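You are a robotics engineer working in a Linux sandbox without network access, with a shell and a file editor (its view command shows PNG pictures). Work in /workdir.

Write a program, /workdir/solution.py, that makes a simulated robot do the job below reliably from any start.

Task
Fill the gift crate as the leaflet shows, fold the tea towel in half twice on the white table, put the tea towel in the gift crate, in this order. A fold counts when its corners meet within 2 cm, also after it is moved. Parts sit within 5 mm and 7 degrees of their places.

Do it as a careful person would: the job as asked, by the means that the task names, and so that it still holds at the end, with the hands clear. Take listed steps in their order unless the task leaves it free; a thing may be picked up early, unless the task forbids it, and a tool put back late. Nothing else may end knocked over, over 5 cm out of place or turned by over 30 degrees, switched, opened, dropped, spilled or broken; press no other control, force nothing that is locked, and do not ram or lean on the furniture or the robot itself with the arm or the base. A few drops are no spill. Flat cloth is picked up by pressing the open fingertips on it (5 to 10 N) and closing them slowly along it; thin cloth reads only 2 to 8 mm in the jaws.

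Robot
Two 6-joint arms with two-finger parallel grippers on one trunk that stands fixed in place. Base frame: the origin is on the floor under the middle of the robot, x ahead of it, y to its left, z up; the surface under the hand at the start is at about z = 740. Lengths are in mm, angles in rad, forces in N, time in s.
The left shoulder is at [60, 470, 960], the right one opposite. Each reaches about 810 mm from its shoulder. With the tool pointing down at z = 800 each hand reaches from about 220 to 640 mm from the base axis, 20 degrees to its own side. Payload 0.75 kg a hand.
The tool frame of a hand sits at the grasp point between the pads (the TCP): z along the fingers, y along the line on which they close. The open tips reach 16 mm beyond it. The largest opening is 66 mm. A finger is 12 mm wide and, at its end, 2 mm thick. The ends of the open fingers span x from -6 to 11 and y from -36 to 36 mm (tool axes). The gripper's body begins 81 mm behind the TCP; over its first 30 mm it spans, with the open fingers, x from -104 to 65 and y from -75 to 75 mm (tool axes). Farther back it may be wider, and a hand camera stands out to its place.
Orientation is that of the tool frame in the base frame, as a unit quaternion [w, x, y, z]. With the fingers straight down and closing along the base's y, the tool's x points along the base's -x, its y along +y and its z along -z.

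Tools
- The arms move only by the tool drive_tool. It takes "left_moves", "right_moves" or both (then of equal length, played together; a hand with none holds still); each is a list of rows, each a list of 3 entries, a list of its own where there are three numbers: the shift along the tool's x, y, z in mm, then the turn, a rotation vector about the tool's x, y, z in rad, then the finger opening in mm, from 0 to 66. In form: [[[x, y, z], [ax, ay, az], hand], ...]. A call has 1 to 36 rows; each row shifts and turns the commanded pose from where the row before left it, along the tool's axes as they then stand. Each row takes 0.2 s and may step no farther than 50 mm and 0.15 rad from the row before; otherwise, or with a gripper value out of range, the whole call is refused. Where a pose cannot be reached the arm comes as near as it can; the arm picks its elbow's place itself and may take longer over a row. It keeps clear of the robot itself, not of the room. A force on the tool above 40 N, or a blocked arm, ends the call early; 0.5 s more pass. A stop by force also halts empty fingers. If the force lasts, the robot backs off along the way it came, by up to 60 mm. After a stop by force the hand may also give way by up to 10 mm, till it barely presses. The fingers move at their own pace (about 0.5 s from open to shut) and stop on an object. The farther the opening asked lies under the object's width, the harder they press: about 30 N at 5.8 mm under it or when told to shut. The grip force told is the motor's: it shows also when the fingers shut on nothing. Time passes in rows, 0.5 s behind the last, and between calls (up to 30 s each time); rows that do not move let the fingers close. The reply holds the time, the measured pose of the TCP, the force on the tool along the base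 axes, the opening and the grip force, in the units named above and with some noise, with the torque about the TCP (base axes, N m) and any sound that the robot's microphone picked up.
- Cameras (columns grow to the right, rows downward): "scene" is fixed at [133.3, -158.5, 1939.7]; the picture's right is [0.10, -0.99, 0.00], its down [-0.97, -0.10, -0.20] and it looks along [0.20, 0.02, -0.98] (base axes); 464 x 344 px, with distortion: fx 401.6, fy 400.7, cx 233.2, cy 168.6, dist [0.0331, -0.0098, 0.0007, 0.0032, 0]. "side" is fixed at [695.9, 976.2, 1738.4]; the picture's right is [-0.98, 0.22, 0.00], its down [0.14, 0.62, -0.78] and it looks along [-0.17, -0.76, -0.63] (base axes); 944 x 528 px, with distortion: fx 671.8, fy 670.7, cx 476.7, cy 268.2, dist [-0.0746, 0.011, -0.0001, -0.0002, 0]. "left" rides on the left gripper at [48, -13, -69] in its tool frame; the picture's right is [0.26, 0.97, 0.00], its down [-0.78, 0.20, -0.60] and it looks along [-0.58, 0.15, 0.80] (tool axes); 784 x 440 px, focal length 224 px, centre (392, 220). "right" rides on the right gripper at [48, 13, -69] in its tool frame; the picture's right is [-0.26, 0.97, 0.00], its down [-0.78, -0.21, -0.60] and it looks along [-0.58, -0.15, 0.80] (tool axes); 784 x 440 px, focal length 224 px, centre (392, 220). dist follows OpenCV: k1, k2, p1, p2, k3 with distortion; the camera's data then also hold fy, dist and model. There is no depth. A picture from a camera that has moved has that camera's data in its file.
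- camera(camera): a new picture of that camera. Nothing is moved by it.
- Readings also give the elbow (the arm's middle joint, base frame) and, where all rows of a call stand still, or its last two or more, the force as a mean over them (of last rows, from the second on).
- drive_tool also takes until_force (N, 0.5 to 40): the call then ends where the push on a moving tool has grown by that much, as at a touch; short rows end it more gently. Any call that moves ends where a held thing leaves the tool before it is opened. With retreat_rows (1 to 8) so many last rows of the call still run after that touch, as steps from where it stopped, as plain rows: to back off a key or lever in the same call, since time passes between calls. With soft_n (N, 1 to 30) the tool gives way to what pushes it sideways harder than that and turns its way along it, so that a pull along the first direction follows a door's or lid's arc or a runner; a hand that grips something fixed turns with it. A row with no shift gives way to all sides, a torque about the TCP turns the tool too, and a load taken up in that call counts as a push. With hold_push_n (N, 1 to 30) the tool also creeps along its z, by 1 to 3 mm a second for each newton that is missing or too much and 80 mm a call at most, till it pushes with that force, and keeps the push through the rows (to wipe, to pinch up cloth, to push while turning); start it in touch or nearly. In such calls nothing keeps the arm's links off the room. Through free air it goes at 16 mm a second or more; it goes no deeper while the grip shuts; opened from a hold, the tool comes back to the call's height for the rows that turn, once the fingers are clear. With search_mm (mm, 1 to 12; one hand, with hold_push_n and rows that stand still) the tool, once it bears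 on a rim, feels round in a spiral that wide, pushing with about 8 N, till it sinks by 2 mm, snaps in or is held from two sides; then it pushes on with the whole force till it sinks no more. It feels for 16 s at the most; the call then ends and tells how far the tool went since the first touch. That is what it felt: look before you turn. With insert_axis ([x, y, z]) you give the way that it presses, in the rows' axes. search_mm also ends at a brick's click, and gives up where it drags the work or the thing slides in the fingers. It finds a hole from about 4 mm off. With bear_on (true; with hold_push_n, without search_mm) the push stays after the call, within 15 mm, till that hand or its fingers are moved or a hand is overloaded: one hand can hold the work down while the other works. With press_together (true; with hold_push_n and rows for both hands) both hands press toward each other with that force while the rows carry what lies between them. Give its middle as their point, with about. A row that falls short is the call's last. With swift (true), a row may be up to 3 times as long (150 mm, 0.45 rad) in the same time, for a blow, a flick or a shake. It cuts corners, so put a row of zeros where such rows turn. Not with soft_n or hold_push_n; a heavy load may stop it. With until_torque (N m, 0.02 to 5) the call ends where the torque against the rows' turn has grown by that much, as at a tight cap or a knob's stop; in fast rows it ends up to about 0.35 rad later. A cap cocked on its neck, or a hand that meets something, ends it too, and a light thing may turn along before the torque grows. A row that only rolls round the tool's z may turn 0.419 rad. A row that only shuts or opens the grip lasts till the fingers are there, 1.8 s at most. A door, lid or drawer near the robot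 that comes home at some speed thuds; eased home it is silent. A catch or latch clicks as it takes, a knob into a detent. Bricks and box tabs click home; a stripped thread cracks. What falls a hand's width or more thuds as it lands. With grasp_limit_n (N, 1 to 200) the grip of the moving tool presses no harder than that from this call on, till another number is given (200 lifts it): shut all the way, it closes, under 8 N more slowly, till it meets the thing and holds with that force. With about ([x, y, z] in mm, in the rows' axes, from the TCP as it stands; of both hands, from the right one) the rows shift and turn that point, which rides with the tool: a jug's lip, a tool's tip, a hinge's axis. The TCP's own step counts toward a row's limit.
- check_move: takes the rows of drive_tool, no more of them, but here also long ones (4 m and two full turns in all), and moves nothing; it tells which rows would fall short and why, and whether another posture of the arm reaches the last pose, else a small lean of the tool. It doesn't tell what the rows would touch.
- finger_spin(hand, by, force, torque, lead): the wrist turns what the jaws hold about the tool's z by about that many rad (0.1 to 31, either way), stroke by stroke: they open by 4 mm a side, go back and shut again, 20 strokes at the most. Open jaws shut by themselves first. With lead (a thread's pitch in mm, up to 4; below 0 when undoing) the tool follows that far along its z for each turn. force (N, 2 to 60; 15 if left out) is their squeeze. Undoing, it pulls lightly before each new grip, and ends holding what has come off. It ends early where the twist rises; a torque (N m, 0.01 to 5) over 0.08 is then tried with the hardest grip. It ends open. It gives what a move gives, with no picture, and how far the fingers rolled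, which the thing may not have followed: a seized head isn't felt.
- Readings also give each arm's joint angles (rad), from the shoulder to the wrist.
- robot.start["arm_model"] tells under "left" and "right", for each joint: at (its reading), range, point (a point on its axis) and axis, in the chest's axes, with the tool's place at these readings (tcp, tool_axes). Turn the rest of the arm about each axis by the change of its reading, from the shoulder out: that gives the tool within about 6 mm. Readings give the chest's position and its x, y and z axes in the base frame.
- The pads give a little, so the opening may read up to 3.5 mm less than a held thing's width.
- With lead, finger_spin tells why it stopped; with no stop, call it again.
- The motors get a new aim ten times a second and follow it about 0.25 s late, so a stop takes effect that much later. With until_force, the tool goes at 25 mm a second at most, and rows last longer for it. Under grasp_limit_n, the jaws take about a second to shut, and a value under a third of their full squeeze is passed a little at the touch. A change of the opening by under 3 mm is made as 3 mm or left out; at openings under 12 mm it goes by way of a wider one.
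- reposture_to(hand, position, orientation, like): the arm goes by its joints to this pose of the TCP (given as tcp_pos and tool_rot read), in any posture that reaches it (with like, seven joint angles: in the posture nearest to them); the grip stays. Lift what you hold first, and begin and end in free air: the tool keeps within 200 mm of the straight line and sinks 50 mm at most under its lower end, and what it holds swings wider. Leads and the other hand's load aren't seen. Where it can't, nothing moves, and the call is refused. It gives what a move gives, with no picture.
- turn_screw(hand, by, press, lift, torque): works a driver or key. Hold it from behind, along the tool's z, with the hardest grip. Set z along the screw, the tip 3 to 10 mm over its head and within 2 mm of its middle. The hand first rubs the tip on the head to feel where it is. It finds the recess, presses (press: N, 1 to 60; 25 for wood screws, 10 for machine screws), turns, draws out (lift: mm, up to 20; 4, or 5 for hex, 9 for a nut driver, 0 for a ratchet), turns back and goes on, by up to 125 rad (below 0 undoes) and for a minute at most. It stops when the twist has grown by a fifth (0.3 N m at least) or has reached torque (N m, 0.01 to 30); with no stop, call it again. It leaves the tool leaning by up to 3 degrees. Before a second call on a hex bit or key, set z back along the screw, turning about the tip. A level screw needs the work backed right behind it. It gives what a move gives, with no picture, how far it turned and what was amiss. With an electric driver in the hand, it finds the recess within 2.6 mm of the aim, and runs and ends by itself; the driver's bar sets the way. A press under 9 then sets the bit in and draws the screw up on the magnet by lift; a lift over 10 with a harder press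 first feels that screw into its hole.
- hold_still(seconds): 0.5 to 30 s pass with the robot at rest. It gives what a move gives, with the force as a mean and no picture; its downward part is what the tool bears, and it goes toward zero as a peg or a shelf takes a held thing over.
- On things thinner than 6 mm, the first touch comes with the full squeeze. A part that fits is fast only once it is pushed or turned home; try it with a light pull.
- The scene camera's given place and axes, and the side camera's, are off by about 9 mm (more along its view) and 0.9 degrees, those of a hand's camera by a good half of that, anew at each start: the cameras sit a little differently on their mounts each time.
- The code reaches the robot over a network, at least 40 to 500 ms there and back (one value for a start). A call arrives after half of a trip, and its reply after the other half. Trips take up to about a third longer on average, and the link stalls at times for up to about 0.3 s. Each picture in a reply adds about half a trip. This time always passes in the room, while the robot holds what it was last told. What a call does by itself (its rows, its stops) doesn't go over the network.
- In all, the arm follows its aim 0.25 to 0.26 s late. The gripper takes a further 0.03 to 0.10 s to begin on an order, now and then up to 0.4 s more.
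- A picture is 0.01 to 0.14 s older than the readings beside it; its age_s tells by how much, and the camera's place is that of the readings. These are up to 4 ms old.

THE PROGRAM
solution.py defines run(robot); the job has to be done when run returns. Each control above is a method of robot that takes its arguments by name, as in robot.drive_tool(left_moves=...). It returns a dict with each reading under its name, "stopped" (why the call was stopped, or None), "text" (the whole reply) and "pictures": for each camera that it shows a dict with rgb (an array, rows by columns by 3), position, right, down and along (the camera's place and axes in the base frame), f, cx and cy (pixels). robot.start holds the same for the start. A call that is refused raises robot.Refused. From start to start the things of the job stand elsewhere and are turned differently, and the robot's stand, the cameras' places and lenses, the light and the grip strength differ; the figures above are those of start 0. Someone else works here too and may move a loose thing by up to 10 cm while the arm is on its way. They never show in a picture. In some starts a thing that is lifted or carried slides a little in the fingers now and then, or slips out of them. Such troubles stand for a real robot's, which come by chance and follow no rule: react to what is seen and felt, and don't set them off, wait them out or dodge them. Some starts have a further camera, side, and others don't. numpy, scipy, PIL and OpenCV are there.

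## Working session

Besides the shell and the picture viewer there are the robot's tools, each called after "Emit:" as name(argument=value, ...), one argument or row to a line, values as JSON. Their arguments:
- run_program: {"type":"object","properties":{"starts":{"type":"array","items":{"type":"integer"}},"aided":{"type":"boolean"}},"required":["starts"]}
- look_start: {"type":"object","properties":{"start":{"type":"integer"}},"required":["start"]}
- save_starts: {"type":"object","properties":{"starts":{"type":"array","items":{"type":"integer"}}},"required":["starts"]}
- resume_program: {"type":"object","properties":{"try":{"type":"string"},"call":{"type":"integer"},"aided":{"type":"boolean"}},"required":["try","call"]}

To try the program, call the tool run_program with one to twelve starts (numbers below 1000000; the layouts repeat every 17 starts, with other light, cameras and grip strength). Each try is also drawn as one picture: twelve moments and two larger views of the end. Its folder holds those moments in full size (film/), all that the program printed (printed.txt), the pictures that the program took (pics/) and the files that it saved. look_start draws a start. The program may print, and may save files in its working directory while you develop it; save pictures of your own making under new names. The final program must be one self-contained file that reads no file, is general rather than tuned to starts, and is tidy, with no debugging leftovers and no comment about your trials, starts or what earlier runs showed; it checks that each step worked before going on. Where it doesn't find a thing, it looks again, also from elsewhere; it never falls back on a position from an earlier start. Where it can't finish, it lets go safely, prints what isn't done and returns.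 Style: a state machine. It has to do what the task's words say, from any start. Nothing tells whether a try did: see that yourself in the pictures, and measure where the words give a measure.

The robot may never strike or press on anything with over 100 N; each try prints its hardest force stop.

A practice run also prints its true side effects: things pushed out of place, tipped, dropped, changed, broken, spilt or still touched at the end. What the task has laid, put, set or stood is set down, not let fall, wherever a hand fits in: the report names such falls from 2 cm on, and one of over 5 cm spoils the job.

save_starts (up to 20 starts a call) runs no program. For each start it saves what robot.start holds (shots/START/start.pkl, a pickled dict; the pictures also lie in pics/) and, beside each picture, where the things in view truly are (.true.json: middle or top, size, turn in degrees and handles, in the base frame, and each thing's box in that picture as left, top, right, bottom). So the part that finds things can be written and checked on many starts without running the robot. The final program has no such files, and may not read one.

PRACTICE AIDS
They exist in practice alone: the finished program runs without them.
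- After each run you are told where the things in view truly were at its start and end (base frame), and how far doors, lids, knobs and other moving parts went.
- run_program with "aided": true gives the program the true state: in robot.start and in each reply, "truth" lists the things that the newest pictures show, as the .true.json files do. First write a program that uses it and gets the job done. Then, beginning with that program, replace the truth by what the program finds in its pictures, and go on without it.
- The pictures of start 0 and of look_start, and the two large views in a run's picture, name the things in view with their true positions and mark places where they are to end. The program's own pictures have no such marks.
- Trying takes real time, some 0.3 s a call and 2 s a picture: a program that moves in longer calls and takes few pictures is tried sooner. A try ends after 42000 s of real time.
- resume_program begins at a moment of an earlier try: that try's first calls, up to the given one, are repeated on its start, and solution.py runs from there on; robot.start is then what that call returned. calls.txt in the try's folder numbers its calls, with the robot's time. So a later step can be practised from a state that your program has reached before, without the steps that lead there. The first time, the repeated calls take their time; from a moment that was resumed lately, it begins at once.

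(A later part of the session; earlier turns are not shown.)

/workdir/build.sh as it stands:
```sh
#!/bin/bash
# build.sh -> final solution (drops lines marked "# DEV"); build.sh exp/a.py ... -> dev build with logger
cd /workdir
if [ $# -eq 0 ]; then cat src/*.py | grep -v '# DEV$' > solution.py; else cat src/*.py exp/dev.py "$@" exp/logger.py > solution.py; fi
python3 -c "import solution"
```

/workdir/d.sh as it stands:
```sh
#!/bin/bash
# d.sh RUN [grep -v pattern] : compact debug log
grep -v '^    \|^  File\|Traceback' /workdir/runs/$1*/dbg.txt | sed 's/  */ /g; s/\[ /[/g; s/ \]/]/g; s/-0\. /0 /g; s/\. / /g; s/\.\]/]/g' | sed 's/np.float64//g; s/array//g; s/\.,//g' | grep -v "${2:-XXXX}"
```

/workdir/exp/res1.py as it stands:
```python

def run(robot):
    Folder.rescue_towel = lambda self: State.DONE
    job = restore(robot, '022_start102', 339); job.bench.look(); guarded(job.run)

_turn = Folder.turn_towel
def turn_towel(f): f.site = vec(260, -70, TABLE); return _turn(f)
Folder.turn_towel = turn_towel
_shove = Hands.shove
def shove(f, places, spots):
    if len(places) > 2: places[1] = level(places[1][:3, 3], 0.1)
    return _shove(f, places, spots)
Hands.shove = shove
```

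```bash
cd /workdir; cat src/i_towel.py | head -330
```

```text
# --------------------------------------------------------------------------
# The tea towel. It is lifted by its corners so that its own weight straightens it.
# --------------------------------------------------------------------------

TOWEL_WIDTH, TOWEL_LENGTH = 300.0, 420.0
DIAGONAL = math.hypot(TOWEL_WIDTH, TOWEL_LENGTH)
NIP = vec(8, 0, 16.5)  # where the fingertips hold cloth, in the tool frame
AJAR = 36.0  # the usual opening before a pinch
CLOTH = 1.1  # the least opening that cloth gives

Corner = collections.namedtuple("Corner", "tip inward blunt", defaults=[0.0])
# The fingers meet at `point`. One of them may stand there from the start, while the other begins
# in the direction `away` from it, and `drop` lower: on the bare table, to push several layers up.
Pinch = collections.namedtuple("Pinch", "point yaws opening away drop", defaults=[vec(0, 0, 0), 0.0])
# Pinches of the left and the right hand, given along the two edges of a corner.
FLAT_PINCHES = Pinch(vec(21, 45, 0), [0], AJAR, -EY), Pinch(vec(45, 21, 0), [math.pi / 2], AJAR, -EX)
DOUBLE_PINCHES = Pinch(vec(30, 40, 0), [0], 52, -EY, 1.6), Pinch(vec(40, 28, 0), [math.pi / 2], 52, -EX, 1.6)
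FOURFOLD_PINCH = Pinch(vec(50, 46, 0), [-math.pi / 2], 62, -EX, 3.0)


def tips(arm):
    return apply(arm.pose, NIP)


def tips_at(point, R):
    return pose(point - R @ NIP, R)


def opened(T, pinch, opening):
    """The pose of a hand at an opening, if its fingers meet at T."""
    away, point = np.sign(T[:3, 1] @ pinch.away) * T[:3, 1], apply(T, NIP)
    roll = rot(pinch.drop / max(opening, 18) * np.cross(UP, away))
    return tips_at(point + roll @ away * max(opening, 4) / 2, roll @ T[:3, :3])


def push(arm, T, force, slide):
    """How far beyond T to send a soft arm, so that it presses straight down while it slides.

    It is softer the farther it reaches, and digs in when it slides outward.
    """
    back = at_height(arm.shoulder - T[:3, 3], 0)
    depth = force * (norm(back) / 480) ** 2 * (1 + 0.5 * unit(back) @ slide / max(norm(slide), 1))
    return max(depth, 3) * (0.57 * unit(back) - UP)


def mirrored(pinch):
    """The same pinch of a corner that lies the other side up."""
    return pinch._replace(point=pinch.point[[1, 0, 2]], yaws=np.subtract(math.pi / 2, pinch.yaws), away=pinch.away[[1, 0, 2]])


def at_corner(corner, pinch):
    yaw = heading(corner.inward) - math.pi / 4
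    return pinch._replace(point=apply(level(corner.tip, yaw), pinch.point), yaws=np.add(pinch.yaws, yaw),
                          away=rot(yaw * UP) @ pinch.away)


def crossing(lines):
    """The point nearest to some lines, each given by two points, and how far the farthest passes from it."""
    across = [np.eye(3) - np.outer(unit(b - a), unit(b - a)) for a, b in lines]
    point = np.linalg.lstsq(sum(across), sum(M @ a for M, (a, _) in zip(across, lines)), rcond=None)[0]
    return point, max(norm(M @ (point - a)) for M, (a, _) in zip(across, lines))


def corner_of(points, outward):
    """The corner of a patch that lies farthest in a direction: the tightest right angle around it."""
    tip = points[(points @ outward).argmax()]
    close = points[np.linalg.norm(points - tip, axis=1) < 60] - tip
    wedges = []
    for angle in heading(-close.mean(0)) + np.linspace(-0.5, 0.5, 41):
        normals = np.array([toward(angle - math.pi / 4), toward(angle + math.pi / 4)])
        apex = (close @ normals.T).max(0) @ normals
        wedges.append((norm(apex) + 5 * norm(toward(angle) + unit(close.mean(0))), apex, -toward(angle)))
    _, apex, inward = cheapest(wedges)
    return Corner(at_height(tip + apex * min(1, 6 / (norm(apex) + 1e-6)), TABLE), inward, norm(apex))


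def squared(left, right):
    """The two corners of an edge, each pointing as that edge demands."""
    along = unit(left.tip - right.tip)
    across = np.cross(along, UP) * np.sign(left.inward[0] + right.inward[0])
    return [corner._replace(inward=unit(across - side * along)) for corner, side in ((left, 1), (right, -1))]


def edge(middle, width, facing=1):
    """The left and right corner of an edge that faces the robot, or with `facing` -1 away from it."""
    return [Corner(middle + side * width / 2 * EY, unit((facing, -side, 0))) for side in (1, -1)]


def lie_flat(corners):
    """Whether the corners of a short edge are sharp and as far apart as they should be."""
    return abs(norm(corners[0].tip - corners[1].tip) - TOWEL_WIDTH) < 22 and max(corner.blunt for corner in corners) < 19


def glide(paths, goals, step):
    """Extend paths in step with each other: the fingertips go straight while the wrists turn evenly."""
    rows = math.ceil(max(norm(gap(path.end, goals[path.arm]) * (1, 1, 1, 150, 150, 150)) for path in paths) / step + 0.01)
    return [path.glide(goals[path.arm], NIP, rows) for path in paths]


class Hands:
    """The two hands as they deal with cloth."""

    def __init__(self, bench):
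        self.bench = bench
        self.left, self.right = bench.arms
        self.yaws = {}  # for each hand that holds the towel, how it is turned

    def obstacles(self):
        return [(ROOM, pose(-20 * UP)), (STAND, pose())] + self.bench.things()

    def hold_poses(self, arm, point, yaw, before, steady=None):
        """(cost, pose) for the ways to hold the fingertips at a point, if need be with a `steady` lean."""
        way = heading(point - arm.shoulder)
        for lean, to, turn in itertools.product(np.arange(0, 1.45, 0.12), (way, way - 0.5, way + 0.5, yaw), (0, -0.4, 0.4)):
            T = tips_at(point, downward(yaw + turn, lean, to))
            tilt = abs(lean - 0.35) if steady is None else 8 * norm(T[:3, 2] - downward(yaw, steady)[:, 2])
            yield arm.strain(T) + tilt + 5 * abs(turn) + 2 * norm(gap(before, T)[3:]), T

    def pinch_poses(self, arm, pinch):
        """(cost, pose) for the ways to have the fingertips meet on the table, best at one of the pinch's yaws."""
        for yaw, turn, lean in itertools.product(pinch.yaws, np.arange(-3, 4) * 0.2, np.arange(-0.36, 1, 0.12)):
            T = tips_at(pinch.point + (2 + pinch.drop / 2 + max(3 * lean, -9 * lean)) * UP, downward(yaw + turn, lean))
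            above = shifted(opened(T, pinch, pinch.opening), 50 * UP)
            yield arm.strain(T) + arm.strain(above) / 3 + abs(lean - 0.4) + (pinch.drop + 3 * (lean < 0.1)) * abs(lean - 0.12) + 8 * turn ** 2, T

    def choose(self, offers, before=None):
        """One pose from each arm's offers: the cheapest that keep clear of the room and of the other hand.

        The hands also keep clear of each other on their way from the poses `before`.
        """
        shape = hand(AJAR)
        obstacles = self.obstacles() + [(shape, shifted(arm.pose, -sink * UP))
                                        for arm in self.bench.arms if arm not in offers for sink in (0, 30, 60)]
        ranked = [sorted((option for option in offer if option[0] < math.inf), key=lambda option: option[0])
                  for offer in offers.values()]
        clear = [itertools.islice((option for option in options if clearance(shape, option[1], obstacles, 13) > 12), 40)
                 for options in ranked]

        def apart(poses, share=0.0):
            first, *others = [nudged(T, share * gap(T, earlier)) for T, earlier in zip(poses, before or poses)]
            return clearance(shape, first, [(shape, T) for T in others])
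        for choice in sorted(itertools.product(*clear), key=lambda choice: sum(cost for cost, _ in choice)):
            poses = [T for _, T in choice]
            if apart(poses) > 24 and min(apart(poses, 0.35), apart(poses, 0.65)) > 12:
                return dict(zip(offers, poses))
        raise Trouble("the hands cannot get there")

    def play(self, *paths):
        """Cloth that shifts in the fingers may stop a call, so go on for as long as they still feel it."""
        for _ in range(8):
            stopped = self.bench.run(*paths)
            if any(arm.width < CLOTH for arm in self.yaws):
                raise Trouble("it has left the fingers")
            if not stopped:
                return
            if "left the tool" not in stopped:
                break
        raise Trouble(stopped)

    def draw(self, *stops, step=28.0, rest=0, steady=None):
        """Take the hands that hold the towel through stops, each a point for every such hand, the left first."""
        paths = [Path(arm) for arm in self.bench.arms if arm in self.yaws]
        for points in stops:
            begins = [apply(path.end, NIP) for path in paths]
            turns = [wrap(self.yaws[path.arm] + path.arm.outward * 0.7) - wrap(tool_yaw(path.end) + path.arm.outward * 0.7)
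                     for path in paths]
            legs = math.ceil(max(*map(norm, np.subtract(points, begins) / 150), *map(abs, turns)) + 0.01)
            for left in np.linspace(1, 0, legs + 1)[1:]:
                offers = {path.arm: self.hold_poses(path.arm, point + left * (begin - point),
                                                    self.yaws[path.arm] - left * turn, path.end, steady)
                          for path, point, begin, turn in zip(paths, points, begins, turns)}
                glide(paths, self.choose(offers, [path.end for path in paths]), step)
        self.play(*(path.wait(rest) for path in paths))
        dbg('  drew', [path.arm.width for path in paths], *[tips(path.arm).round() for path in paths], '|', *own())  # DEV

    def aim(self, pinches):
        """For each arm, the pose at which its fingers meet in a pinch."""
        goals = self.choose({arm: self.pinch_poses(arm, pinch) for arm, pinch in pinches.items()})
        dbg('  aim', *[(arm.side, apply(T, NIP).round(), round(tool_yaw(T) / DEG), round(math.acos(-T[2, 2]) / DEG)) for arm, T in goals.items()])  # DEV
        return goals

    def hover(self, poses):
        self.play(*glide([Path(arm) for arm in poses], {arm: shifted(T, 20 * UP) for arm, T in poses.items()}, 16))

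    def pressing(self, steps, force):
        """Come close to the cloth. Gives paths that press the fingertips on it and go through (pose, opening) steps."""
        self.hover({arm: stops[0][0] for arm, stops in steps.items()})
        self.bench.settle(*steps, tries=1)
        paths = []
        for arm, stops in steps.items():
            poses = [T for T, _ in stops]
            pushes = [push(arm, T, force, slide) for T, slide in zip(poses, np.gradient([apply(T, NIP) for T in poses], axis=0))]
            paths.append(Path(arm).line(poses[0], 5).by(pushes[0], 5))
            for i, (T, opening) in enumerate(stops[1:], 1):
                paths[-1].open(opening).add(shifted(T, pushes[i] - i / len(stops) * UP))
        return paths

    def pinch(self, pinches, force=9.0):
        """Pinch the cloth up. The hands that catch it are noted in `yaws`."""
        goals = self.aim(pinches)
        steps = {arm: [(opened(goals[arm], pinch, opening), opening) for opening in (*np.arange(pinch.opening, 13, -4), 0)]
                 for arm, pinch in pinches.items()}
        for arm, ((T, opening), *_) in reversed(steps.items()):
            self.bench.go(arm, shifted(T, 55 * UP), opening)
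        paths = self.pressing(steps, force)
        with contextlib.suppress(Trouble):  # thick cloth may push back too hard
            self.play(*paths)
        dbg('  pressed', *[(arm.width, arm.grasp, (tips(arm) - apply(T, NIP)).round(), round(arm.force[2])) for arm, T in goals.items()], *own())  # DEV
        # Fingers that the table has held back shut fully only on a new order.
        self.play(*(Path(arm).open(0).line(T, 10).open(4).wait(1).open(0).wait(1).by(30 * UP, 10) for arm, T in goals.items()))
        self.yaws.update({arm: tool_yaw(T) for arm, T in goals.items() if arm.width > CLOTH})
        [self.bench.look(arm) for arm in goals]; dbg('  lifted', [arm.width for arm in goals], *own())  # DEV

    def unpinch(self, pinches):
        """Set the cloth down and open the fingers: the inner one holds it, the outer one brushes the pinch flat."""
        goals = {arm: shifted(T, (1 + pinches[arm].drop / 2) * UP) for arm, T in self.aim(pinches).items()}
        paths = self.pressing({arm: [(opened(goals[arm], pinch._replace(drop=-1 - pinch.drop), opening), opening)
                                     for opening in (0, *np.arange(14, pinch.opening + 4, 5))]
                               for arm, pinch in pinches.items()}, 3.0)
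        self.yaws = {}
        self.play(*paths)
        [self.bench.look(arm) for arm in goals]; dbg('  opened', *[g6(gap(arm.goal, arm.pose)) for arm in goals], *own(), gaps())  # DEV
        self.play(*(Path(arm).by(24 * UP, 8).by(-50 * arm.goal[:3, 2], 25) for arm in goals))
        [self.bench.look(arm) for arm in goals]  # DEV

    def release(self, *arms):
        self.yaws = {arm: yaw for arm, yaw in self.yaws.items() if arm not in arms}
        away = {arm: unit(UP - 2 * arm.goal[:3, 2]) for arm in arms}
        self.play(*(Path(arm).open(AJAR).wait(1).by(24 * away[arm], 8).by(45 * away[arm], 25) for arm in arms))

    def unroll(self, pinches):
        """Set down an edge that is rolled back in the fingers, let it spring up, and stroke it flat."""
        goals = self.aim(pinches)
        self.play(*glide([Path(arm) for arm in goals], {arm: shifted(T, 6 * UP) for arm, T in goals.items()}, 8))
        self.bench.settle(*goals, tries=1)
        self.yaws = {}
        [self.bench.look(arm) for arm in goals]; dbg('  set', *[g6(gap(arm.goal, arm.pose)) for arm in goals], *own(), gaps())  # DEV

        def stroke(*steps):
            paths = [Path(arm) for arm in goals]
            for (opening, ahead, up), path in itertools.product(steps, paths):
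                path.open(opening).line(shifted(goals[path.arm], ahead * pinches[path.arm].away + up * UP), 9)
            self.play(*paths)
            [self.bench.look(arm) for arm in goals]; dbg('  stroked', *own(), gaps())  # DEV
        stroke((18, 7, 6), (18, 7, 6), (18, 9, 18), (18, 27, 32))
        stroke((0, 8, 44), (0, -16, 40), (0, -14, 20), (0, 8, 15), (0, 20, 9), (0, 25, -4), (0, 25, 50))

    def shove(self, places, spots):
        """Slide the flat towel through some places, with each hand's fingertips pressed on a spot of it."""
        track = places[:1]
        for place in places[1:]:
            begin, way = track[-1], gap(track[-1], place)
            rows = math.ceil(norm(way * (1, 1, 1, 0, 0, 130)) / 11)
            track += [nudged(begin, way * (i + 1) / rows) for i in range(rows)]

        def touching(arm, place, spot, yaw):
            point = apply(place, spot)
            reach = at_height(point - arm.shoulder, 0)
            lean = (0.12 + 0.75 * ramp(norm(reach), 470, 730)) * unit(reach) - 0.3 * ramp(point[0], 310, 240) * EX
            return tips_at(point, downward(heading(place[:3, 0]) + yaw, norm(lean), heading(lean)))

        def tours(arm, spot):
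            for yaw in np.arange(16) * math.pi / 8:
                poses = [touching(arm, place, spot, yaw) for place in track]
                strain = max(map(arm.strain, poses))
                if strain < math.inf and all(clearance(hand(0), T, self.obstacles()) > 14 for T in poses):
                    yield strain, poses
        for (_, left), (_, right) in sorted(itertools.product(*map(tours, self.bench.arms, spots)),
                                            key=lambda pair: pair[0][0] + pair[1][0]):
            if all(clearance(hand(0), A, [(hand(0), B)]) > 24 for A, B in zip(left, right)):
                break
        else:
            raise Trouble("the hands cannot get there")
        steps = {self.left: [(T, 0) for T in left], self.right: [(T, 0) for T in right]}
        dbg('  shove', *[max(arm.strain(T) for T, _ in steps[arm]) for arm in steps], min(clearance(hand(0), A, [(hand(0), B)], 60) for (A, _), (B, _) in zip(*steps.values())))  # DEV
        for arm, stops in steps.items():
            self.bench.go(arm, shifted(stops[0][0], 55 * UP), 0)
        self.play(*(path.line(steps[path.arm][-1][0], 10).by(50 * UP, 12) for path in self.pressing(steps, 4.0)))
        dbg('SHOVED', *own(), gaps())  # DEV

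    def stretch(self, most):
        """Move the hands apart until the cloth holds them back, or are `most` apart. Gives the length between them."""
        def apart(poses):
            return apply(poses[0], NIP) - apply(poses[1], NIP)
        lags = []
        while True:
            told = apart([arm.goal for arm in self.bench.arms])
            span = norm(apart([arm.pose for arm in self.bench.arms]))
            lags.append(norm(told) - span)
            if norm(told) > most - 5 or lags[-1] > min(lags) + 10:
                dbg('  stretch', span, np.round(lags), self.left.force, self.right.force, *own())  # DEV
                return span
            more = min(22, most - norm(told)) / 2
            self.play(*(Path(arm).by(arm.outward * more * unit(told)) for arm in self.bench.arms))

    def facing(self, arm, point, distance, aside, lean):
        """A pose with the fingertips some way before a point in the air, about `aside` from the arm's own way."""
        offers = []
        for turn, more in itertools.product((0, -0.2, 0.2, -0.4, 0.4), (0, -0.15, 0.15, -0.3, 0.3)):
            way = heading(point - arm.shoulder) - arm.outward * aside + turn
            T = tips_at(point - distance * toward(way), downward(way, lean + more))
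            offers.append((arm.strain(T) + 5 * abs(turn) + 5 * abs(more), T))
        return self.choose({arm: offers})[arm]

    def lowest_in(self, arm, guess):
        """The eye of a hand's camera, and the point beside a guess in whose line the towel's lowest corner hangs."""
        view = self.bench.look(arm)
        rows, columns = np.nonzero(self.bench.towel_pixels(view))
        points = view.on_plane(np.c_[columns, rows], guess, at_height(guess - view.eye, 0))
        points = points[np.linalg.norm((points - guess)[:, :2], axis=1) < 150]
        if len(points) < 100:
            raise Trouble("it does not hang from the hand")
        return view.eye, points[np.linalg.norm(points - points[points[:, 2].argmin()], axis=1) < 32].mean(0)

    def catch(self, holder, taker):
        """Take the lowest corner of the hanging towel, found from three sides. Tells whether that worked."""
        bench, sights = self.bench, []
        point = at_height(tips(holder), TABLE + 170)
        for distance, rise, aside, lean in ((170, -20, 0, 0.8), (120, -50, -0.55, 0.8), (120, -50, 0.55, 0.8), (60, -8, 0.55, 1.2)):
            bench.go(taker, self.facing(taker, point + rise * UP, distance, aside, lean), OPEN)
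            sights.append(self.lowest_in(taker, point))
            point, miss = crossing(sights[-3:]) if len(sights) > 1 else (sights[0][1], 0)
            if norm((point - tips(holder))[:2]) > 150 or point[2] < TABLE + 60:
                return False
        dbg('  lowest', point.round(), miss, 'true', (min(own(), key=lambda c: c[2]) - point).round())  # DEV
        T = backed(tips_at(point, taker.goal[:3, :3]), -12)
        if miss > 15 or taker.strain(T) == math.inf:
            return False
```

```bash
cd /workdir; cat src/i_towel.py | tail -n +331; cat src/j_job.py
```

```text
        self.play(Path(taker).line(T, 15))
        bench.settle(taker, within=3, tries=1)
        self.play(Path(taker).open(0).wait(1))
        bench.look(taker); dbg('  caught', taker.width, *own())  # DEV
        if taker.width < CLOTH:
            self.play(Path(taker).open(OPEN).line(backed(T, 80), 30))
            return False
        self.yaws[taker] = tool_yaw(T)
        return True


class Folder(Hands):
    def __init__(self, bench):
        super().__init__(bench)
        self.site = None  # the middle of the line on which the corners are to lie, along the table's near edge
        self.swaps = self.flips = 0  # how often the towel has gone from hand to hand, and from end to end
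        self.span = None  # the length of cloth between the hands
        self.corners = None  # the two near corners of the towel where it lies, the left first
        self.pinches = {}  # for each hand that has pinched a flat corner, how

    def abreast(self, x, y, height, apart=None):
        return [self.site + (x, y + side * (apart or self.span) / 2, height) for side in (1, -1)]

    def farthest(self, x, y):
        """How far, up to x, both hands can go beyond the site."""
        x = min(x, 580 - self.site[0])
        while max(norm((point - arm.shoulder)[:2]) for arm, point in zip(self.bench.arms, self.abreast(x, y, 0))) > 700:
            x -= 10
        return x

    def patch(self, view):
        points = self.bench.towel_points(view)
        if len(points) < 300:
            raise Trouble("the towel is not to be seen")
        return points

    def corner_in(self, view, expected, reach=110.0):
        """The corner that a view shows near an expected one, and whether all around its tip is in sight."""
        points = self.bench.towel_points(view, near(pose(expected.tip), reach + 12), 1.0)
        if len(points) < 300:
            return expected, False
        found = corner_of(points, -expected.inward)
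        around = found.tip + [6 * toward(angle) for angle in range(6)]
        clear = view.shows(around).all() and abs(found.tip - expected.tip).max() < reach
        blur = 1.3 * norm(found.tip - view.eye) / view.focal[0]
        found = found._replace(tip=found.tip + blur * found.inward)
        dbg('  corner', view.arm and view.arm.side, clear, found.tip[:2].round(), round(heading(found.inward) / DEG), round(found.blunt), 'true', (min(own(), key=lambda c: norm(c - found.tip)) - found.tip).round())  # DEV
        return found, clear

    def find_corner(self, arm, corner, reach=110.0):
        """Look closely for the corner that is expected to lie like this one."""
        seen = corner
        for distance in (200, 300, 220):
            view = self.bench.peek(arm, seen.tip, distance, lean=0.2)
            seen, clear = self.corner_in(view, Corner(seen.tip, corner.inward), reach)
            if clear:
                return seen
        raise Trouble("a corner is not to be seen")

    def choose_site(self):
        """Choose where to fold. Gives how far the crate has to go to the right for that."""
        bench = self.bench
        x, crate = bench.edges[0] + 40, apply(bench.crate, CRATE.points)[:, 1].max()
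        others = np.vstack([apply(bench.fixtures[model], model.points) for model in (HOLDER, BLOCK)])[:, :2]

        def cost(y):
            room = np.linalg.norm(others - (x + 130, y), axis=1).min()
            return abs(y) / 100 + 2 * ramp(room, 245, 195) ** 2 + 20 * ramp(room, 200, 100) + (crate > y - 215)
        y = min(range(-110, 90, 10), key=cost)
        self.site = vec(x, y, TABLE)
        dbg('site', self.site, np.linalg.norm(others - (x + 130, y), axis=1).min(), crate)  # DEV
        return crate - (y - 235) if crate > y - 215 else 0

    def lift_towel(self):
        """Take the heap by the part that sticks out most."""
        bench = self.bench
        bench.park()
        middle = self.patch(bench.look()).mean(0)
        arm = self.left if middle[1] > 0 else self.right
        self.swaps, self.flips, self.pinches = 0, 0, {}
        for attempt in range(4):
            points = self.patch(bench.peek(arm, middle - 30 * EX, 330, lean=0.05))
            middle = points.mean(0)
            room = at_floor(bench.free_space(bench.things()), points)
            end = points[np.argmax(np.linalg.norm(points - middle, axis=1) + 3 * np.minimum(room, 25)
                                   - 0.3 * np.linalg.norm(points - arm.shoulder, axis=1))]
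            inward = unit(points[np.linalg.norm(points - end, axis=1) < 50].mean(0) - end)
            bench.heap = None
            self.pinch({arm: Pinch(at_height(end, TABLE) + (26 + 8 * attempt) * inward, range(6), 40 + 8 * attempt)}, 4 + 2 * attempt)
            if self.yaws:
                self.draw([at_height(middle, TABLE + 220)], step=35)
                return State.TAKE_DIAGONAL
        raise Trouble("the fingers do not catch it")

    def take_diagonal(self):
        """Let the towel hang from one hand and take its lowest corner with the other, until they hold a diagonal."""
        bench = self.bench
        (holder,) = self.yaws
        taker, x, y = bench.other(holder), 360 - self.site[0], 50 - self.site[1]
        self.swaps += 1
        for yaw in (1, 2.3, -0.3, 1.7, 0.4, 1) * (self.swaps < 6):
            self.yaws[holder] = -holder.outward * yaw
            self.draw([self.site + (x, y, DIAGONAL + 80)], step=35, rest=3)
            if self.catch(holder, taker):
                break
        else:
            raise Trouble("the fingers do not catch it")
        self.draw(self.abreast(x, y, 330, min(norm(tips(holder) - tips(taker)) - 25, DIAGONAL - 95)), step=35)
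        self.span = self.stretch(DIAGONAL - 55) - 15
        if self.span > TOWEL_LENGTH - 30 and (taker is self.right or self.swaps > 1):
            return State.TAKE_EDGE
        slope = self.span / 2.2 * unit((0, 1, -holder.outward))
        self.draw([self.site + (x, y, 280) + side * slope for side in (1, -1)], step=35)
        self.release(holder)
        bench.withdraw(holder, vec(0, 120 * holder.outward, 40), 40)
        return State.TAKE_DIAGONAL

    def let_down(self, y, hanging):
        """Let the end of the towel down in front of the table."""
        gap_x = max(-110, 180 - self.site[0])
        for x, z, step, rest in ((0, 45, 32, 0), (gap_x, 40, 14, 4), (gap_x, -45, 20, 0)):
            left, right = self.abreast(x, y, hanging + z)
            left[0] = max(left[0], 180 + 90 * ramp(left[1], 300, 400))  # clear of its own shoulder
            self.draw([left, right], step=step, rest=rest)

    def lay(self, y, hanging):
        """Draw the towel over the table's edge, so that its end trails flat. Gives a view from above."""
        far = self.farthest(0.8 * hanging, y)
        height = hanging * (math.sqrt(0.02 + 1.35 * (1 - far / hanging)) - 0.14)
        self.let_down(y, hanging)
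        self.draw(self.abreast(20, y, height), self.abreast(far, y, height), step=22)
        for _ in range(3):
            view = self.bench.look()
            lack = self.site[0] - np.percentile(self.patch(view)[:, 0], 0.2)
            dbg('  laid', far, height, lack)  # DEV
            if lack < 20 or height > hanging - 70:
                break
            height += min(lack, 45)
            self.draw(self.abreast(far, y, height), step=15)
        return view

    def find_end(self, view):
        """Find the corners of the end that trails over the table. Tells whether they lie flat."""
        x = np.percentile(self.patch(view)[:, 0], 3)
        seen = [self.corner_in(view, corner) for corner in edge(vec(x, *self.site[1:]), TOWEL_WIDTH)]
        (left, left_clear), (right, right_clear) = seen
        if left_clear and not right_clear:
            right = Corner(left.tip + TOWEL_WIDTH * toward(heading(left.inward) - math.pi / 4), EX)
        elif right_clear and not left_clear:
            left = Corner(right.tip + TOWEL_WIDTH * toward(heading(right.inward) + math.pi / 4), EX)
        self.corners = squared(left, right)
        return lie_flat(self.corners)

    def take_edge(self):
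        """Held along its diagonal, the towel trails its other two corners over the table. Pinch the right one."""
        y = self.span / 2 - 130
        points = self.patch(self.lay(y, TOWEL_WIDTH * TOWEL_LENGTH / DIAGONAL))
        inward = unit((1, 0.4, 0))
        peak = Corner(points[(points @ inward).argmin()], inward)
        self.draw([vec(tips(self.left)[0], self.site[1] + 175, TABLE + 45), tips(self.right)])
        self.release(self.left)
        for extra in (0, 6, 12):
            peak = self.find_corner(self.left, Corner(peak.tip, inward), 60)
            yaws = heading(peak.inward) + vec(-135, -45, 45, 135) * DEG
            self.pinch({self.left: Pinch(peak.tip + (33 + extra) * peak.inward, yaws, 34 + extra)})
            if self.left in self.yaws:
                break
        else:
            raise Trouble("the fingers do not catch it")
        self.yaws = {self.left: max(-1.6, self.yaws[self.left] - 0.8), self.right: 0.9}
        self.draw([at_height(tips(arm), TABLE + 200) for arm in self.bench.arms], self.abreast(100, 0, TOWEL_LENGTH - 10, 205))
        self.span = self.stretch(TOWEL_WIDTH - 30) - 10
        return State.SPREAD

    def spread(self):
        """Lay the towel's lower end down. Unless all four corners are fit for the fold, take it by that end next."""
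        if self.find_end(self.lay(0, TOWEL_LENGTH - 45)) and self.pinches:
            return State.FIRST_FOLD
        far = self.farthest(240, 0)
        self.draw(self.abreast(far, 0, 70), self.abreast(far - 35, 0, 22))
        self.release(*self.bench.arms)
        self.flips += 1
        if self.flips > 4 or abs(norm(self.corners[0].tip - self.corners[1].tip) - TOWEL_WIDTH + 30) > 70:
            raise Trouble("it does not lie flat")
        return State.TAKE_END

    def take_corners(self, corners, pinches):
        """Pinch the two corners of an edge, with a wider bite where that fails, and note how they are held."""
        for extra in (0, 3, 6):
            todo = {}
            for arm, corner, pinch in zip(self.bench.arms, corners, pinches):
                if arm not in self.yaws:
                    self.pinches[arm] = pinch._replace(point=pinch.point + extra * (vec(1, 1, 0) - pinch.away), opening=pinch.opening + extra)
                    todo[arm] = at_corner(self.find_corner(arm, corner, 60) if extra else corner, self.pinches[arm])
            self.pinch(todo)
            for arm in todo.keys() & self.yaws.keys():
                self.pinches[arm] = self.pinches[arm]._replace(yaws=self.pinches[arm].yaws + (self.yaws[arm] - todo[arm].yaws))
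            if len(self.yaws) == 2:
                self.span = norm(tips(self.left) - tips(self.right))
                return
        raise Trouble("the fingers do not catch it")

    def meeting(self, corners, short=0.0):
        """The pinches that put the held corners on these, or `short` of them."""
        shift = short * unit(corners[0].inward + corners[1].inward)
        return {arm: at_corner(corner._replace(tip=corner.tip + shift), self.pinches[arm])
                for arm, corner in zip(self.bench.arms, corners)}

    def take_end(self):
        corners = squared(*map(self.find_corner, self.bench.arms, self.corners))
        self.take_corners(corners, FLAT_PINCHES)
        if not lie_flat(corners):
            self.pinches = {}
        self.draw(self.abreast(90, 0, 250), self.abreast(80, 0, TOWEL_LENGTH), step=32)
        return State.SPREAD

    def fold(self, size, let_go):
        """Bring the held corners onto those that lie, and check the size of what is left."""
        bench = self.bench
        self.hover(self.aim(self.meeting(self.corners, 18)))
        seen = [self.corner_in(bench.look(arm), corner, 22) for arm, corner in zip(bench.arms, self.corners)]
        self.corners = squared(*(close if clear else rough for (close, clear), rough in zip(seen, self.corners)))
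        let_go(self.meeting(self.corners))
        bench.park()
        sides = sorted(cv2.minAreaRect(self.patch(bench.look())[:, :2].astype(np.float32))[1])
        dbg('FOLDED', sides, *own(), gaps())  # DEV
        if abs(np.subtract(sides, size) - 5).max() > 28:
            raise Trouble("the fold is not even")

    def over(self, short, height):
        """Where the hands are on their way to the corners that lie."""
        return [pinch.point + height * UP for pinch in self.meeting(self.corners, short).values()]

    def first_fold(self):
        behind = (tips(self.left) - self.over(0, 0)[0])[0]
        self.draw(self.over(min(behind, 165), 125), self.over(60, 55), step=18)
        self.fold((TOWEL_LENGTH / 2, TOWEL_WIDTH), self.unpinch)
        return State.TURN_TOWEL

    def placed(self, depth):
        """The pose of the towel's middle, with x pointing from its corners to the last fold."""
        left, right = self.corners
        ahead = unit(left.inward + right.inward)
        return level((left.tip + right.tip + depth * ahead) / 2, heading(ahead))

    def find_edge(self, middle, width, facing):
        return squared(*(self.find_corner(arm, corner, 70) for arm, corner in zip(self.bench.arms, edge(middle, width, facing))))

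    def turn_towel(self):
        """Give the folded towel a quarter turn on the table, and take it by its near end."""
        begin = self.placed(TOWEL_LENGTH / 2)
        pivot, middle = self.site + 130 * EX, vec(max(self.site[0] - 5, 278) + TOWEL_WIDTH / 2, *self.site[1:])
        self.shove([begin, level(pivot, 0.4), level(pivot, 1.1), level(middle, math.pi / 2)], [vec(70, 90, 4), vec(-70, -90, 4)])
        self.corners = self.find_edge(middle - TOWEL_WIDTH / 2 * EX, TOWEL_LENGTH / 2, 1)
        self.take_corners(self.corners, DOUBLE_PINCHES)
        return State.SECOND_FOLD

    def second_fold(self):
        """Draw the towel nearer, and fold it away from the robot."""
        self.draw(self.over(-30, 50), self.over(-75, 110), step=14, steady=0.4)
        view = self.bench.look()
        middle = vec(np.percentile(self.patch(view)[:, 0], 99), (tips(self.left) + tips(self.right))[1] / 2, TABLE)
        self.corners = squared(*(self.corner_in(view, corner, 50)[0] for corner in edge(middle, TOWEL_LENGTH / 2, -1)))
        self.pinches = {arm: mirrored(pinch) for arm, pinch in self.pinches.items()}
        self.draw(self.over(110, 105), self.over(48, 58), step=14, steady=0.4)
        self.fold((TOWEL_WIDTH / 2, TOWEL_LENGTH / 2), self.unroll)
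        return State.TAKE_FOLDED

    def take_folded(self):
        """Turn the towel until its four hems lie far, and take them all beside the corners."""
        bench, middle = self.bench, self.site + (85, -30, 0)
        self.shove([self.placed(TOWEL_WIDTH / 2), level(middle, -math.pi / 2)], [vec(-50, -66, 7), vec(50, 72, 7)])
        corner = self.find_edge(middle + TOWEL_LENGTH / 4 * EX, TOWEL_WIDTH / 2, -1)[0]
        bench.move(bench.aside(self.left))
        self.pinch({self.right: at_corner(corner, FOURFOLD_PINCH)})
        if not self.yaws:
            raise Trouble("the fingers do not catch it")
        return State.STOW

    def stow(self):
        """Let the towel's closed end hang outside the crate, and draw it over the rim into the free part."""
        bench, arm = self.bench, self.right
        middle, ahead = apply(bench.crate, (0, (Crate.SLOT - 3 - Crate.INNER) / 2, Crate.FLOOR)), bench.crate[:3, 0]
        ahead = ahead * np.sign(ahead @ (0.5, 1, 0))
        yaw, lean = heading(ahead) - math.pi / 2, math.acos(-arm.goal[2, 2])
        end = middle + 60 * ahead + 27 * toward(yaw)

        def lead(*stops, **options):
            self.draw(*([end - short * (ahead + 0.18 * toward(yaw)) + z * UP] for short, z in stops), steady=lean, **options)
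        self.draw(*([tips(arm) + way] for way in ((-15, 0, 45), (-80, -15, 140), (-90, -20, 280))), step=18, steady=lean)
        bench.peek(self.left, tips(arm) - 90 * UP, 380, lean=0.9); dbg('HUNG', gaps())  # DEV
        self.yaws[arm] = yaw
        lead((230, 350), (230, 250), step=22, rest=3)
        bench.look(self.left)  # DEV
        lead((230, 194), (170, 175), (110, 120), step=14)
        bench.look(arm); dbg('HALF', gaps())  # DEV
        lead((50, 65), (17, 35), step=14)
        self.unroll({arm: Pinch(end, [yaw], 0, ahead)})
        bench.peek(arm, apply(bench.crate, (0, -30, 0)), 260); dbg('STOWED', *apply(inv(bench.crate), own()).round(), gaps())  # DEV
        return State.INSPECT

    def rescue_towel(self):
        """Put down what the hands still hold, and begin anew."""
        self.yaws = {arm: yaw for arm, yaw in self.yaws.items() if arm.width > CLOTH}
        for arm in self.bench.arms:
            if arm not in self.yaws:
                self.release(arm)
                self.bench.move(self.bench.aside(arm))
        if self.yaws:
            apart = 140 if len(self.yaws) > 1 else 1
            self.draw(*(self.abreast(x, -30, z, apart)[:len(self.yaws)] for x, z in ((170, 400), (150, 250), (40, 45))))
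            self.release(*self.yaws)
        return State.LIFT_TOWEL


# --------------------------------------------------------------------------
# The state machine
# --------------------------------------------------------------------------

class Job:
    def __init__(self, robot):
        self.bench = Bench(robot)
        self.packer, self.folder = Packer(self.bench), Folder(self.bench)
        self.state = State.SURVEY
        self.mishaps = collections.Counter()
        self.crate_place = None  # where the crate belongs while it stands aside
        self.stowed = False

    def steps(self):
        """For each state, its step and the state that follows a mishap in it."""
        packer, folder = self.packer, self.folder
        return {
            State.SURVEY: (packer.survey, State.SURVEY),
            State.NEXT_PART: (packer.next_part, State.RESCUE_PART),
            State.FIND_PART: (packer.find_part, State.RESCUE_PART),
            State.PICK: (packer.pick, State.RESCUE_PART),
            State.CARRY: (packer.carry, State.RESCUE_PART),
            State.HAND_OVER: (packer.hand_over, State.RESCUE_PART),
            State.SET_ASIDE: (packer.set_aside, State.RESCUE_PART),
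            State.PLACE: (packer.place, State.RESCUE_PART),
            State.CHECK_PART: (packer.check_part, State.RESCUE_PART),
            State.RESCUE_PART: (packer.rescue_part, State.RESCUE_PART),
            State.MAKE_ROOM: (self.make_room, State.MAKE_ROOM),
            State.LIFT_TOWEL: (folder.lift_towel, State.RESCUE_TOWEL),
            State.TAKE_DIAGONAL: (folder.take_diagonal, State.RESCUE_TOWEL),
            State.TAKE_EDGE: (folder.take_edge, State.RESCUE_TOWEL),
            State.SPREAD: (folder.spread, State.RESCUE_TOWEL),
            State.TAKE_END: (folder.take_end, State.RESCUE_TOWEL),
            State.FIRST_FOLD: (folder.first_fold, State.RESCUE_TOWEL),
            State.TURN_TOWEL: (folder.turn_towel, State.RESCUE_TOWEL),
            State.SECOND_FOLD: (folder.second_fold, State.RESCUE_TOWEL),
            State.TAKE_FOLDED: (folder.take_folded, State.RESCUE_TOWEL),
            State.STOW: (folder.stow, State.RESCUE_TOWEL),
            State.RESCUE_TOWEL: (folder.rescue_towel, State.RESCUE_TOWEL),
            State.INSPECT: (self.inspect, State.RESCUE_TOWEL),
            State.RETURN_CRATE: (self.return_crate, State.RETURN_CRATE),
        }

    def make_room(self):
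        """Slide the crate aside if the towel needs its place."""
        bench = self.bench
        bench.follow_crate()
        shift, place = self.folder.choose_site(), bench.crate[:3, 3]
        if shift:
            self.crate_place = place if self.crate_place is None else self.crate_place
            self.packer.slide_crate(place - shift * EY)
        return State.LIFT_TOWEL

    def return_crate(self):
        if self.crate_place is not None:
            self.packer.slide_crate(self.crate_place)
        self.crate_place = None
        self.bench.park()
        return State.DONE

    def inspect(self):
        """See that the towel lies within the crate."""
        bench = self.bench
        bench.park()
        points = apply(inv(bench.crate), bench.towel_points(bench.look(), z=TABLE + 20))
        dbg('inspect', len(points), points.min(0), points.max(0), [seat_err(p) for p in bench.parts])  # DEV
        self.stowed = True
        return State.RETURN_CRATE

    def give_up(self, reason):
        """Set down what the hands hold, and tell what is left to do."""
        bench, packer = self.bench, self.packer
        for part in filter(None, map(bench.load, bench.arms)):
            with contextlib.suppress(Trouble):
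                packer.put_away(part)
        with contextlib.suppress(Trouble):
            if self.folder.yaws:
                self.folder.rescue_towel()
        with contextlib.suppress(Trouble):
            self.return_crate()
        undone = [f"the {part.name} is not in its place" for part in bench.parts if not part.packed]
        undone += ["the towel is not folded and in the crate"] * (not self.stowed)
        undone += ["the crate is not back in its place"] * (self.crate_place is not None)
        print(f"Stopped, because {reason}. Not done: {'; '.join(undone)}.")

    def run(self):
        while self.state is not State.DONE:
            step, fallback = self.steps()[self.state]
            checkpoint(self)  # DEV
            try:
                self.state = step()
            except (Trouble, self.bench.robot.Refused) as trouble:
                dbg('TROUBLE', self.state.name, trouble); [self.bench.look(a) for a in (*self.bench.arms, None)]  # DEV
                self.mishaps[fallback, self.packer.part] += 1
                self.mishaps[fallback, self.packer.part] += 2 * (fallback is State.RESCUE_TOWEL)  # DEV
                if self.mishaps[fallback, self.packer.part] > 5:
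                    self.give_up(f"in step {self.state.name} {trouble}")
                    return
                self.state = fallback
        print("The crate is filled, and the folded towel lies in it.")


def run(robot):
    Job(robot).run()
```

```bash
cd /workdir; ./build.sh exp/res1.py
```

```text
(no output)
```

Emit:
resume_program(
  try="022_start102",
  call=339,
  aided=true,
)

```text
start 102: the program ran to its end; ended at 789 s after 88 calls; force stops 0; side effects: none; picture: runs/046_start102/film.png
truly, at the start (base frame, mm): gift crate middle [435.0, -477.0, 760.0], turned 89.0 degrees; crate divider middle [405.0, 265.0, 767.0], turned -156.0 degrees; rhubarb sauce jar middle [480.0, -222.0, 768.0], turned 139.0 degrees; chia jam jar middle [489.0, -75.0, 768.0], turned 174.0 degrees; maple syrup jar middle [676.0, -356.0, 768.0], turned -68.0 degrees; chutney jar middle [568.0, -186.0, 768.0], turned 53.0 degrees; jam spoon middle [516.0, 164.0, 804.0], turned -68.0 degrees; syrup dipper middle [537.0, 112.0, 800.0], turned -68.0 degrees; tea towel middle [377.0, 31.0, 761.0], its own corners [[489.0, 39.0, 741.0], [388.0, 41.0, 741.0], [265.0, -34.0, 741.0], [336.0, 56.0, 791.0]], 18% lying open; white table top [530.0, -100.0, 740.0], turned 90.0 degrees; gift crate top [465.0, -477.0, 746.0], turned -91.0 degrees; slotted block middle [405.0, 265.0, 749.0], turned -66.0 degrees
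truly, at the end (base frame, mm): gift crate middle [434.0, -483.0, 760.0], turned 90.0 degrees; crate divider middle [366.0, -484.0, 767.0], turned 90.0 degrees; rhubarb sauce jar middle [334.0, -550.0, 774.0], turned 112.0 degrees; chia jam jar middle [333.0, -496.0, 774.0], turned -5.0 degrees; maple syrup jar middle [335.0, -441.0, 774.0], turned 143.0 degrees; chutney jar middle [335.0, -385.0, 774.0], turned -21.0 degrees; jam spoon middle [347.0, -590.0, 798.0], turned 90.0 degrees; syrup dipper middle [318.0, -590.0, 795.0], turned -138.0 degrees; tea towel middle [463.0, -452.0, 753.0], its own corners [[535.0, -415.0, 761.0], [529.0, -359.0, 778.0], [541.0, -383.0, 773.0], [541.0, -405.0, 772.0]], 22% lying open; white table top [530.0, -100.0, 740.0], turned 90.0 degrees; gift crate top [464.0, -483.0, 746.0], turned -90.0 degrees
truly, parts that move: light switch rocker turns from -7 (shut) to 7 (open) degrees: 7 at the start, 7 to 7 on the way, 7 at the end
began 12:08:30
The crate is filled, and the folded towel lies in it.
ended 12:31:04 real 1355 cpu 9 sim 788.7
```

```bash
cd /workdir; ./d.sh 046 ' off \|route' | cut -c1-260
```

```text
[1 624s] == FIRST_FOLD
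[2 628s] drew [2.0, 1.4] [376 157 801] [355 -79 803] | [252 -100 741] [272 192 746] [363 174 781] [342 -95 784]
[2 628s] aim ('left', ([331 164 742]), -93, 7) ('right', ([311 -82 743]), 87, 14)
[4 630s] corner left True [272 190] -46 0 true [0 2 6]
[5 630s] corner right True [255 -103] 43 3 true [-3 3 1]
[5 630s] aim ('left', ([313 163 742]), -93, 7) ('right', ([292 -84 743]), 87, 14)
[10 637s] opened [6.8 -2.6 4.4 -0.9 -0.7 0.3] [4.5 2.1 3.8 1 -0.2 -0.4] [251 -100 741] [276 193 744] [272 188 744] [253 -94 744] [7, 6, 294, 282, 288, 287]
[15 643s] FOLDED [211.7855682373047, 305.9200439453125] [251 -100 741] [275 193 744] [272 187 743] [254 -102 745] [5, 6, 293, 289, 287, 295]
[15 643s] == TURN_TOWEL
[15 643s] shove 0.3 0.14 60
[21 663s] SHOVED [563 -182 741] [269 -158 744] [277 -163 742] [567 -178 744] [6, 9, 294, 290, 286, 298]
[23 665s] corner left True [289 38] -49 7 true [-20 -196 4]
[25 667s] corner right True [276 -162] 43 4 true [1 -1 2]
[25 667s] aim ('left', ([326 6 744]), -94, 28) ('right', ([317 -136 744]), 86, 21)
[30 678s] pressed (8.6, 16.1, ([-9 -5 -1]), 10) (2.8, 32.4, ([-4 4 -1]), 9) [556 -178 741] [303 -148 765] [302 -156 770] [561 -174 744]
[33 680s] lifted [4.0, 2.6] [556 -178 741] [308 -152 796] [312 -157 804] [561 -173 744]
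[33 680s] == SECOND_FOLD
[34 684s] drew [4.0, 2.6] [249 10 850] [243 -132 850] | [444 -164 741] [235 -147 873] [239 -152 881] [449 -159 744]
[35 684s] corner None True [457 42] -137 3 true [-8 -201 4]
[35 684s] corner None True [449 -163] 132 10 true [-5 -1 1]
[36 688s] drew [4.0, 2.6] [364 14 799] [361 -128 800] | [442 -164 741] [353 -144 822] [358 -150 830] [447 -159 744]
[36 688s] aim ('left', ([398 15 744]), -92, 28) ('right', ([392 -133 744]), 88, 21)
[38 689s] corner left True [465 42] -137 5 true [-18 -201 4]
[39 689s] corner right True [450 -167] 124 7 true [-8 3 1]
[39 689s] aim ('left', ([423 16 744]), -94, 28) ('right', ([412 -136 744]), 86, 21)
[43 693s] set [-2 -4.7 1 -0.2 0.3 -0.5] [-0.2 5.8 1.9 0.5 -0.4 0.6] [442 -166 741] [403 -148 774] [406 -153 782] [450 -161 743] [9, 9, 54, 59, 56, 57]
[46 696s] stroked [447 -166 741] [445 -153 752] [447 -162 748] [457 -161 743] [11, 10, 17, 11, 8, 17]
[49 702s] stroked [451 -166 741] [450 -154 747] [451 -162 746] [461 -161 744] [11, 8, 13, 10, 6, 13]
[51 706s] FOLDED [157.34765625, 210.6135711669922] [451 -166 741] [450 -154 747] [451 -162 746] [461 -161 744] [11, 8, 13, 10, 6, 13]
[51 706s] == TAKE_FOLDED
[51 706s] shove 0.34 0.01 26.2
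[56 723s] SHOVED [458 -27 741] [444 -25 747] [454 -24 746] [453 -17 744] [11, 10, 15, 7, 7, 12]
[58 727s] corner left True [462 -21] -138 10 true [-4 -6 1]
[60 729s] corner right True [460 -172] 133 4 true [-2 145 1]
[61 733s] aim ('right', ([411 -67 744]), 89, 7)
[65 742s] pressed (5.6, 33.0, ([10 -4 0]), 7) [432 -35 741] [422 -33 783] [435 -38 749] [441 -31 748]
[67 745s] lifted [5.4] [418 -30 767] [405 -30 811] [423 -34 776] [429 -26 773]
[67 745s] == STOW
[68 750s] drew [5.4] [324 -89 1057] | [331 -50 1052] [316 -50 1096] [335 -54 1061] [341 -45 1059]
[70 753s] HUNG [12, 40, 45, 11, 9, 44]
[72 763s] drew [5.2] [459 -654 994] | [488 -662 988] [490 -649 1033] [485 -667 997] [493 -673 993]
[74 768s] drew [5.2] [480 -531 868] | [511 -539 862] [514 -525 907] [507 -544 871] [516 -550 867]
[75 768s] HALF [13, 41, 47, 11, 11, 47]
[76 771s] drew [5.2] [496 -435 784] | [527 -443 779] [530 -429 823] [523 -448 787] [532 -454 784]
[76 771s] aim ('right', ([497 -422 748]), 0, 7)
[79 774s] set [4.7 4.1 3.4 0.5 -1.2 0.4] [530 -428 756] [535 -410 797] [529 -431 762] [538 -438 762] [14, 41, 45, 11, 6, 44]
[81 776s] stroked [528 -404 773] [527 -382 784] [529 -384 786] [541 -392 774] [17, 3, 24, 18, 23, 19]
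[83 782s] stroked [531 -420 760] [524 -399 807] [525 -416 797] [521 -427 788] [30, 19, 51, 14, 37, 33]
[85 784s] STOWED [67 -95 21] [123 -89 38] [99 -101 33] [77 -101 32] [16, 27, 58, 22, 34, 47]
[85 784s] == INSPECT
[87 787s] inspect 2605 [-75.26 -104.28 20] [119.8 58.66 20] [([-1 0 0 0 0]), ([0.8, 1 , -0.5, 22 , 0]), ([0.2, 2 , -0.5, 85 , 0]), ([0.8, 0 , -0.5, 53 , 0]), ([1.8, 0 , -0.5, 69 , 0]), ([1 , 0.5, 0.1, 0 , 0]), ([1 , 0.5, 0.5, -48 , 0])]
[87 787s] == RETURN_CRATE
```

```bash
cd /workdir; cat tmp/pick.py; ls runs/046_start102/im; python3 tmp/pick.py 046 3 0.8 58 60 67 70 75 79 81 83 85
```

```text
"pick.py RUNPREFIX ncols scale n n n ... -> tmp/a.png"
import cv2,numpy as np,glob,sys
run=glob.glob('runs/%s*'%sys.argv[1])[0];nc=int(sys.argv[2]);k=float(sys.argv[3]);a=[]
for n in sys.argv[4:]:
    if '_' in n: run=glob.glob('runs/%s*'%n)[0];continue
    lo,hi=(list(map(int,n.split('-')))*2)[:2] if '-' not in n else map(int,n.split('-'))
    for i in range(lo,hi+1):
        for fn in glob.glob(run+'/im/%03d_*.png'%i):
            x=cv2.imread(fn);s=min(784*k/x.shape[1],440*k/x.shape[0]);x=cv2.resize(x,None,fx=s,fy=s,interpolation=cv2.INTER_AREA)
            t=np.zeros((int(440*k)+1,int(784*k)+1,3),np.uint8);t[:x.shape[0],:x.shape[1]]=x
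            cv2.putText(t,run.split('start')[-1]+':'+fn.split('/')[-1][:-4],(3,14),0,.5,(0,255,255),1);a.append(t)
while len(a)%nc:a.append(a[0]*0)
cv2.imwrite('tmp/a.png',np.vstack([np.hstack(a[i:i+nc]) for i in range(0,len(a),nc)]))
000_scene.png
001_scene.png
004_left.png
005_right.png
009_left.png
010_right.png
012_left.png
013_right.png
015_scene.png
023_left.png
025_right.png
032_left.png
033_right.png
035_scene.png
038_left.png
039_right.png
042_left.png
043_right.png
045_left.png
046_right.png
048_left.png
049_right.png
051_scene.png
058_left.png
060_right.png
067_right.png
070_left.png
073_left.png
075_right.png
079_right.png
081_right.png
083_right.png
085_right.png
087_scene.png
```

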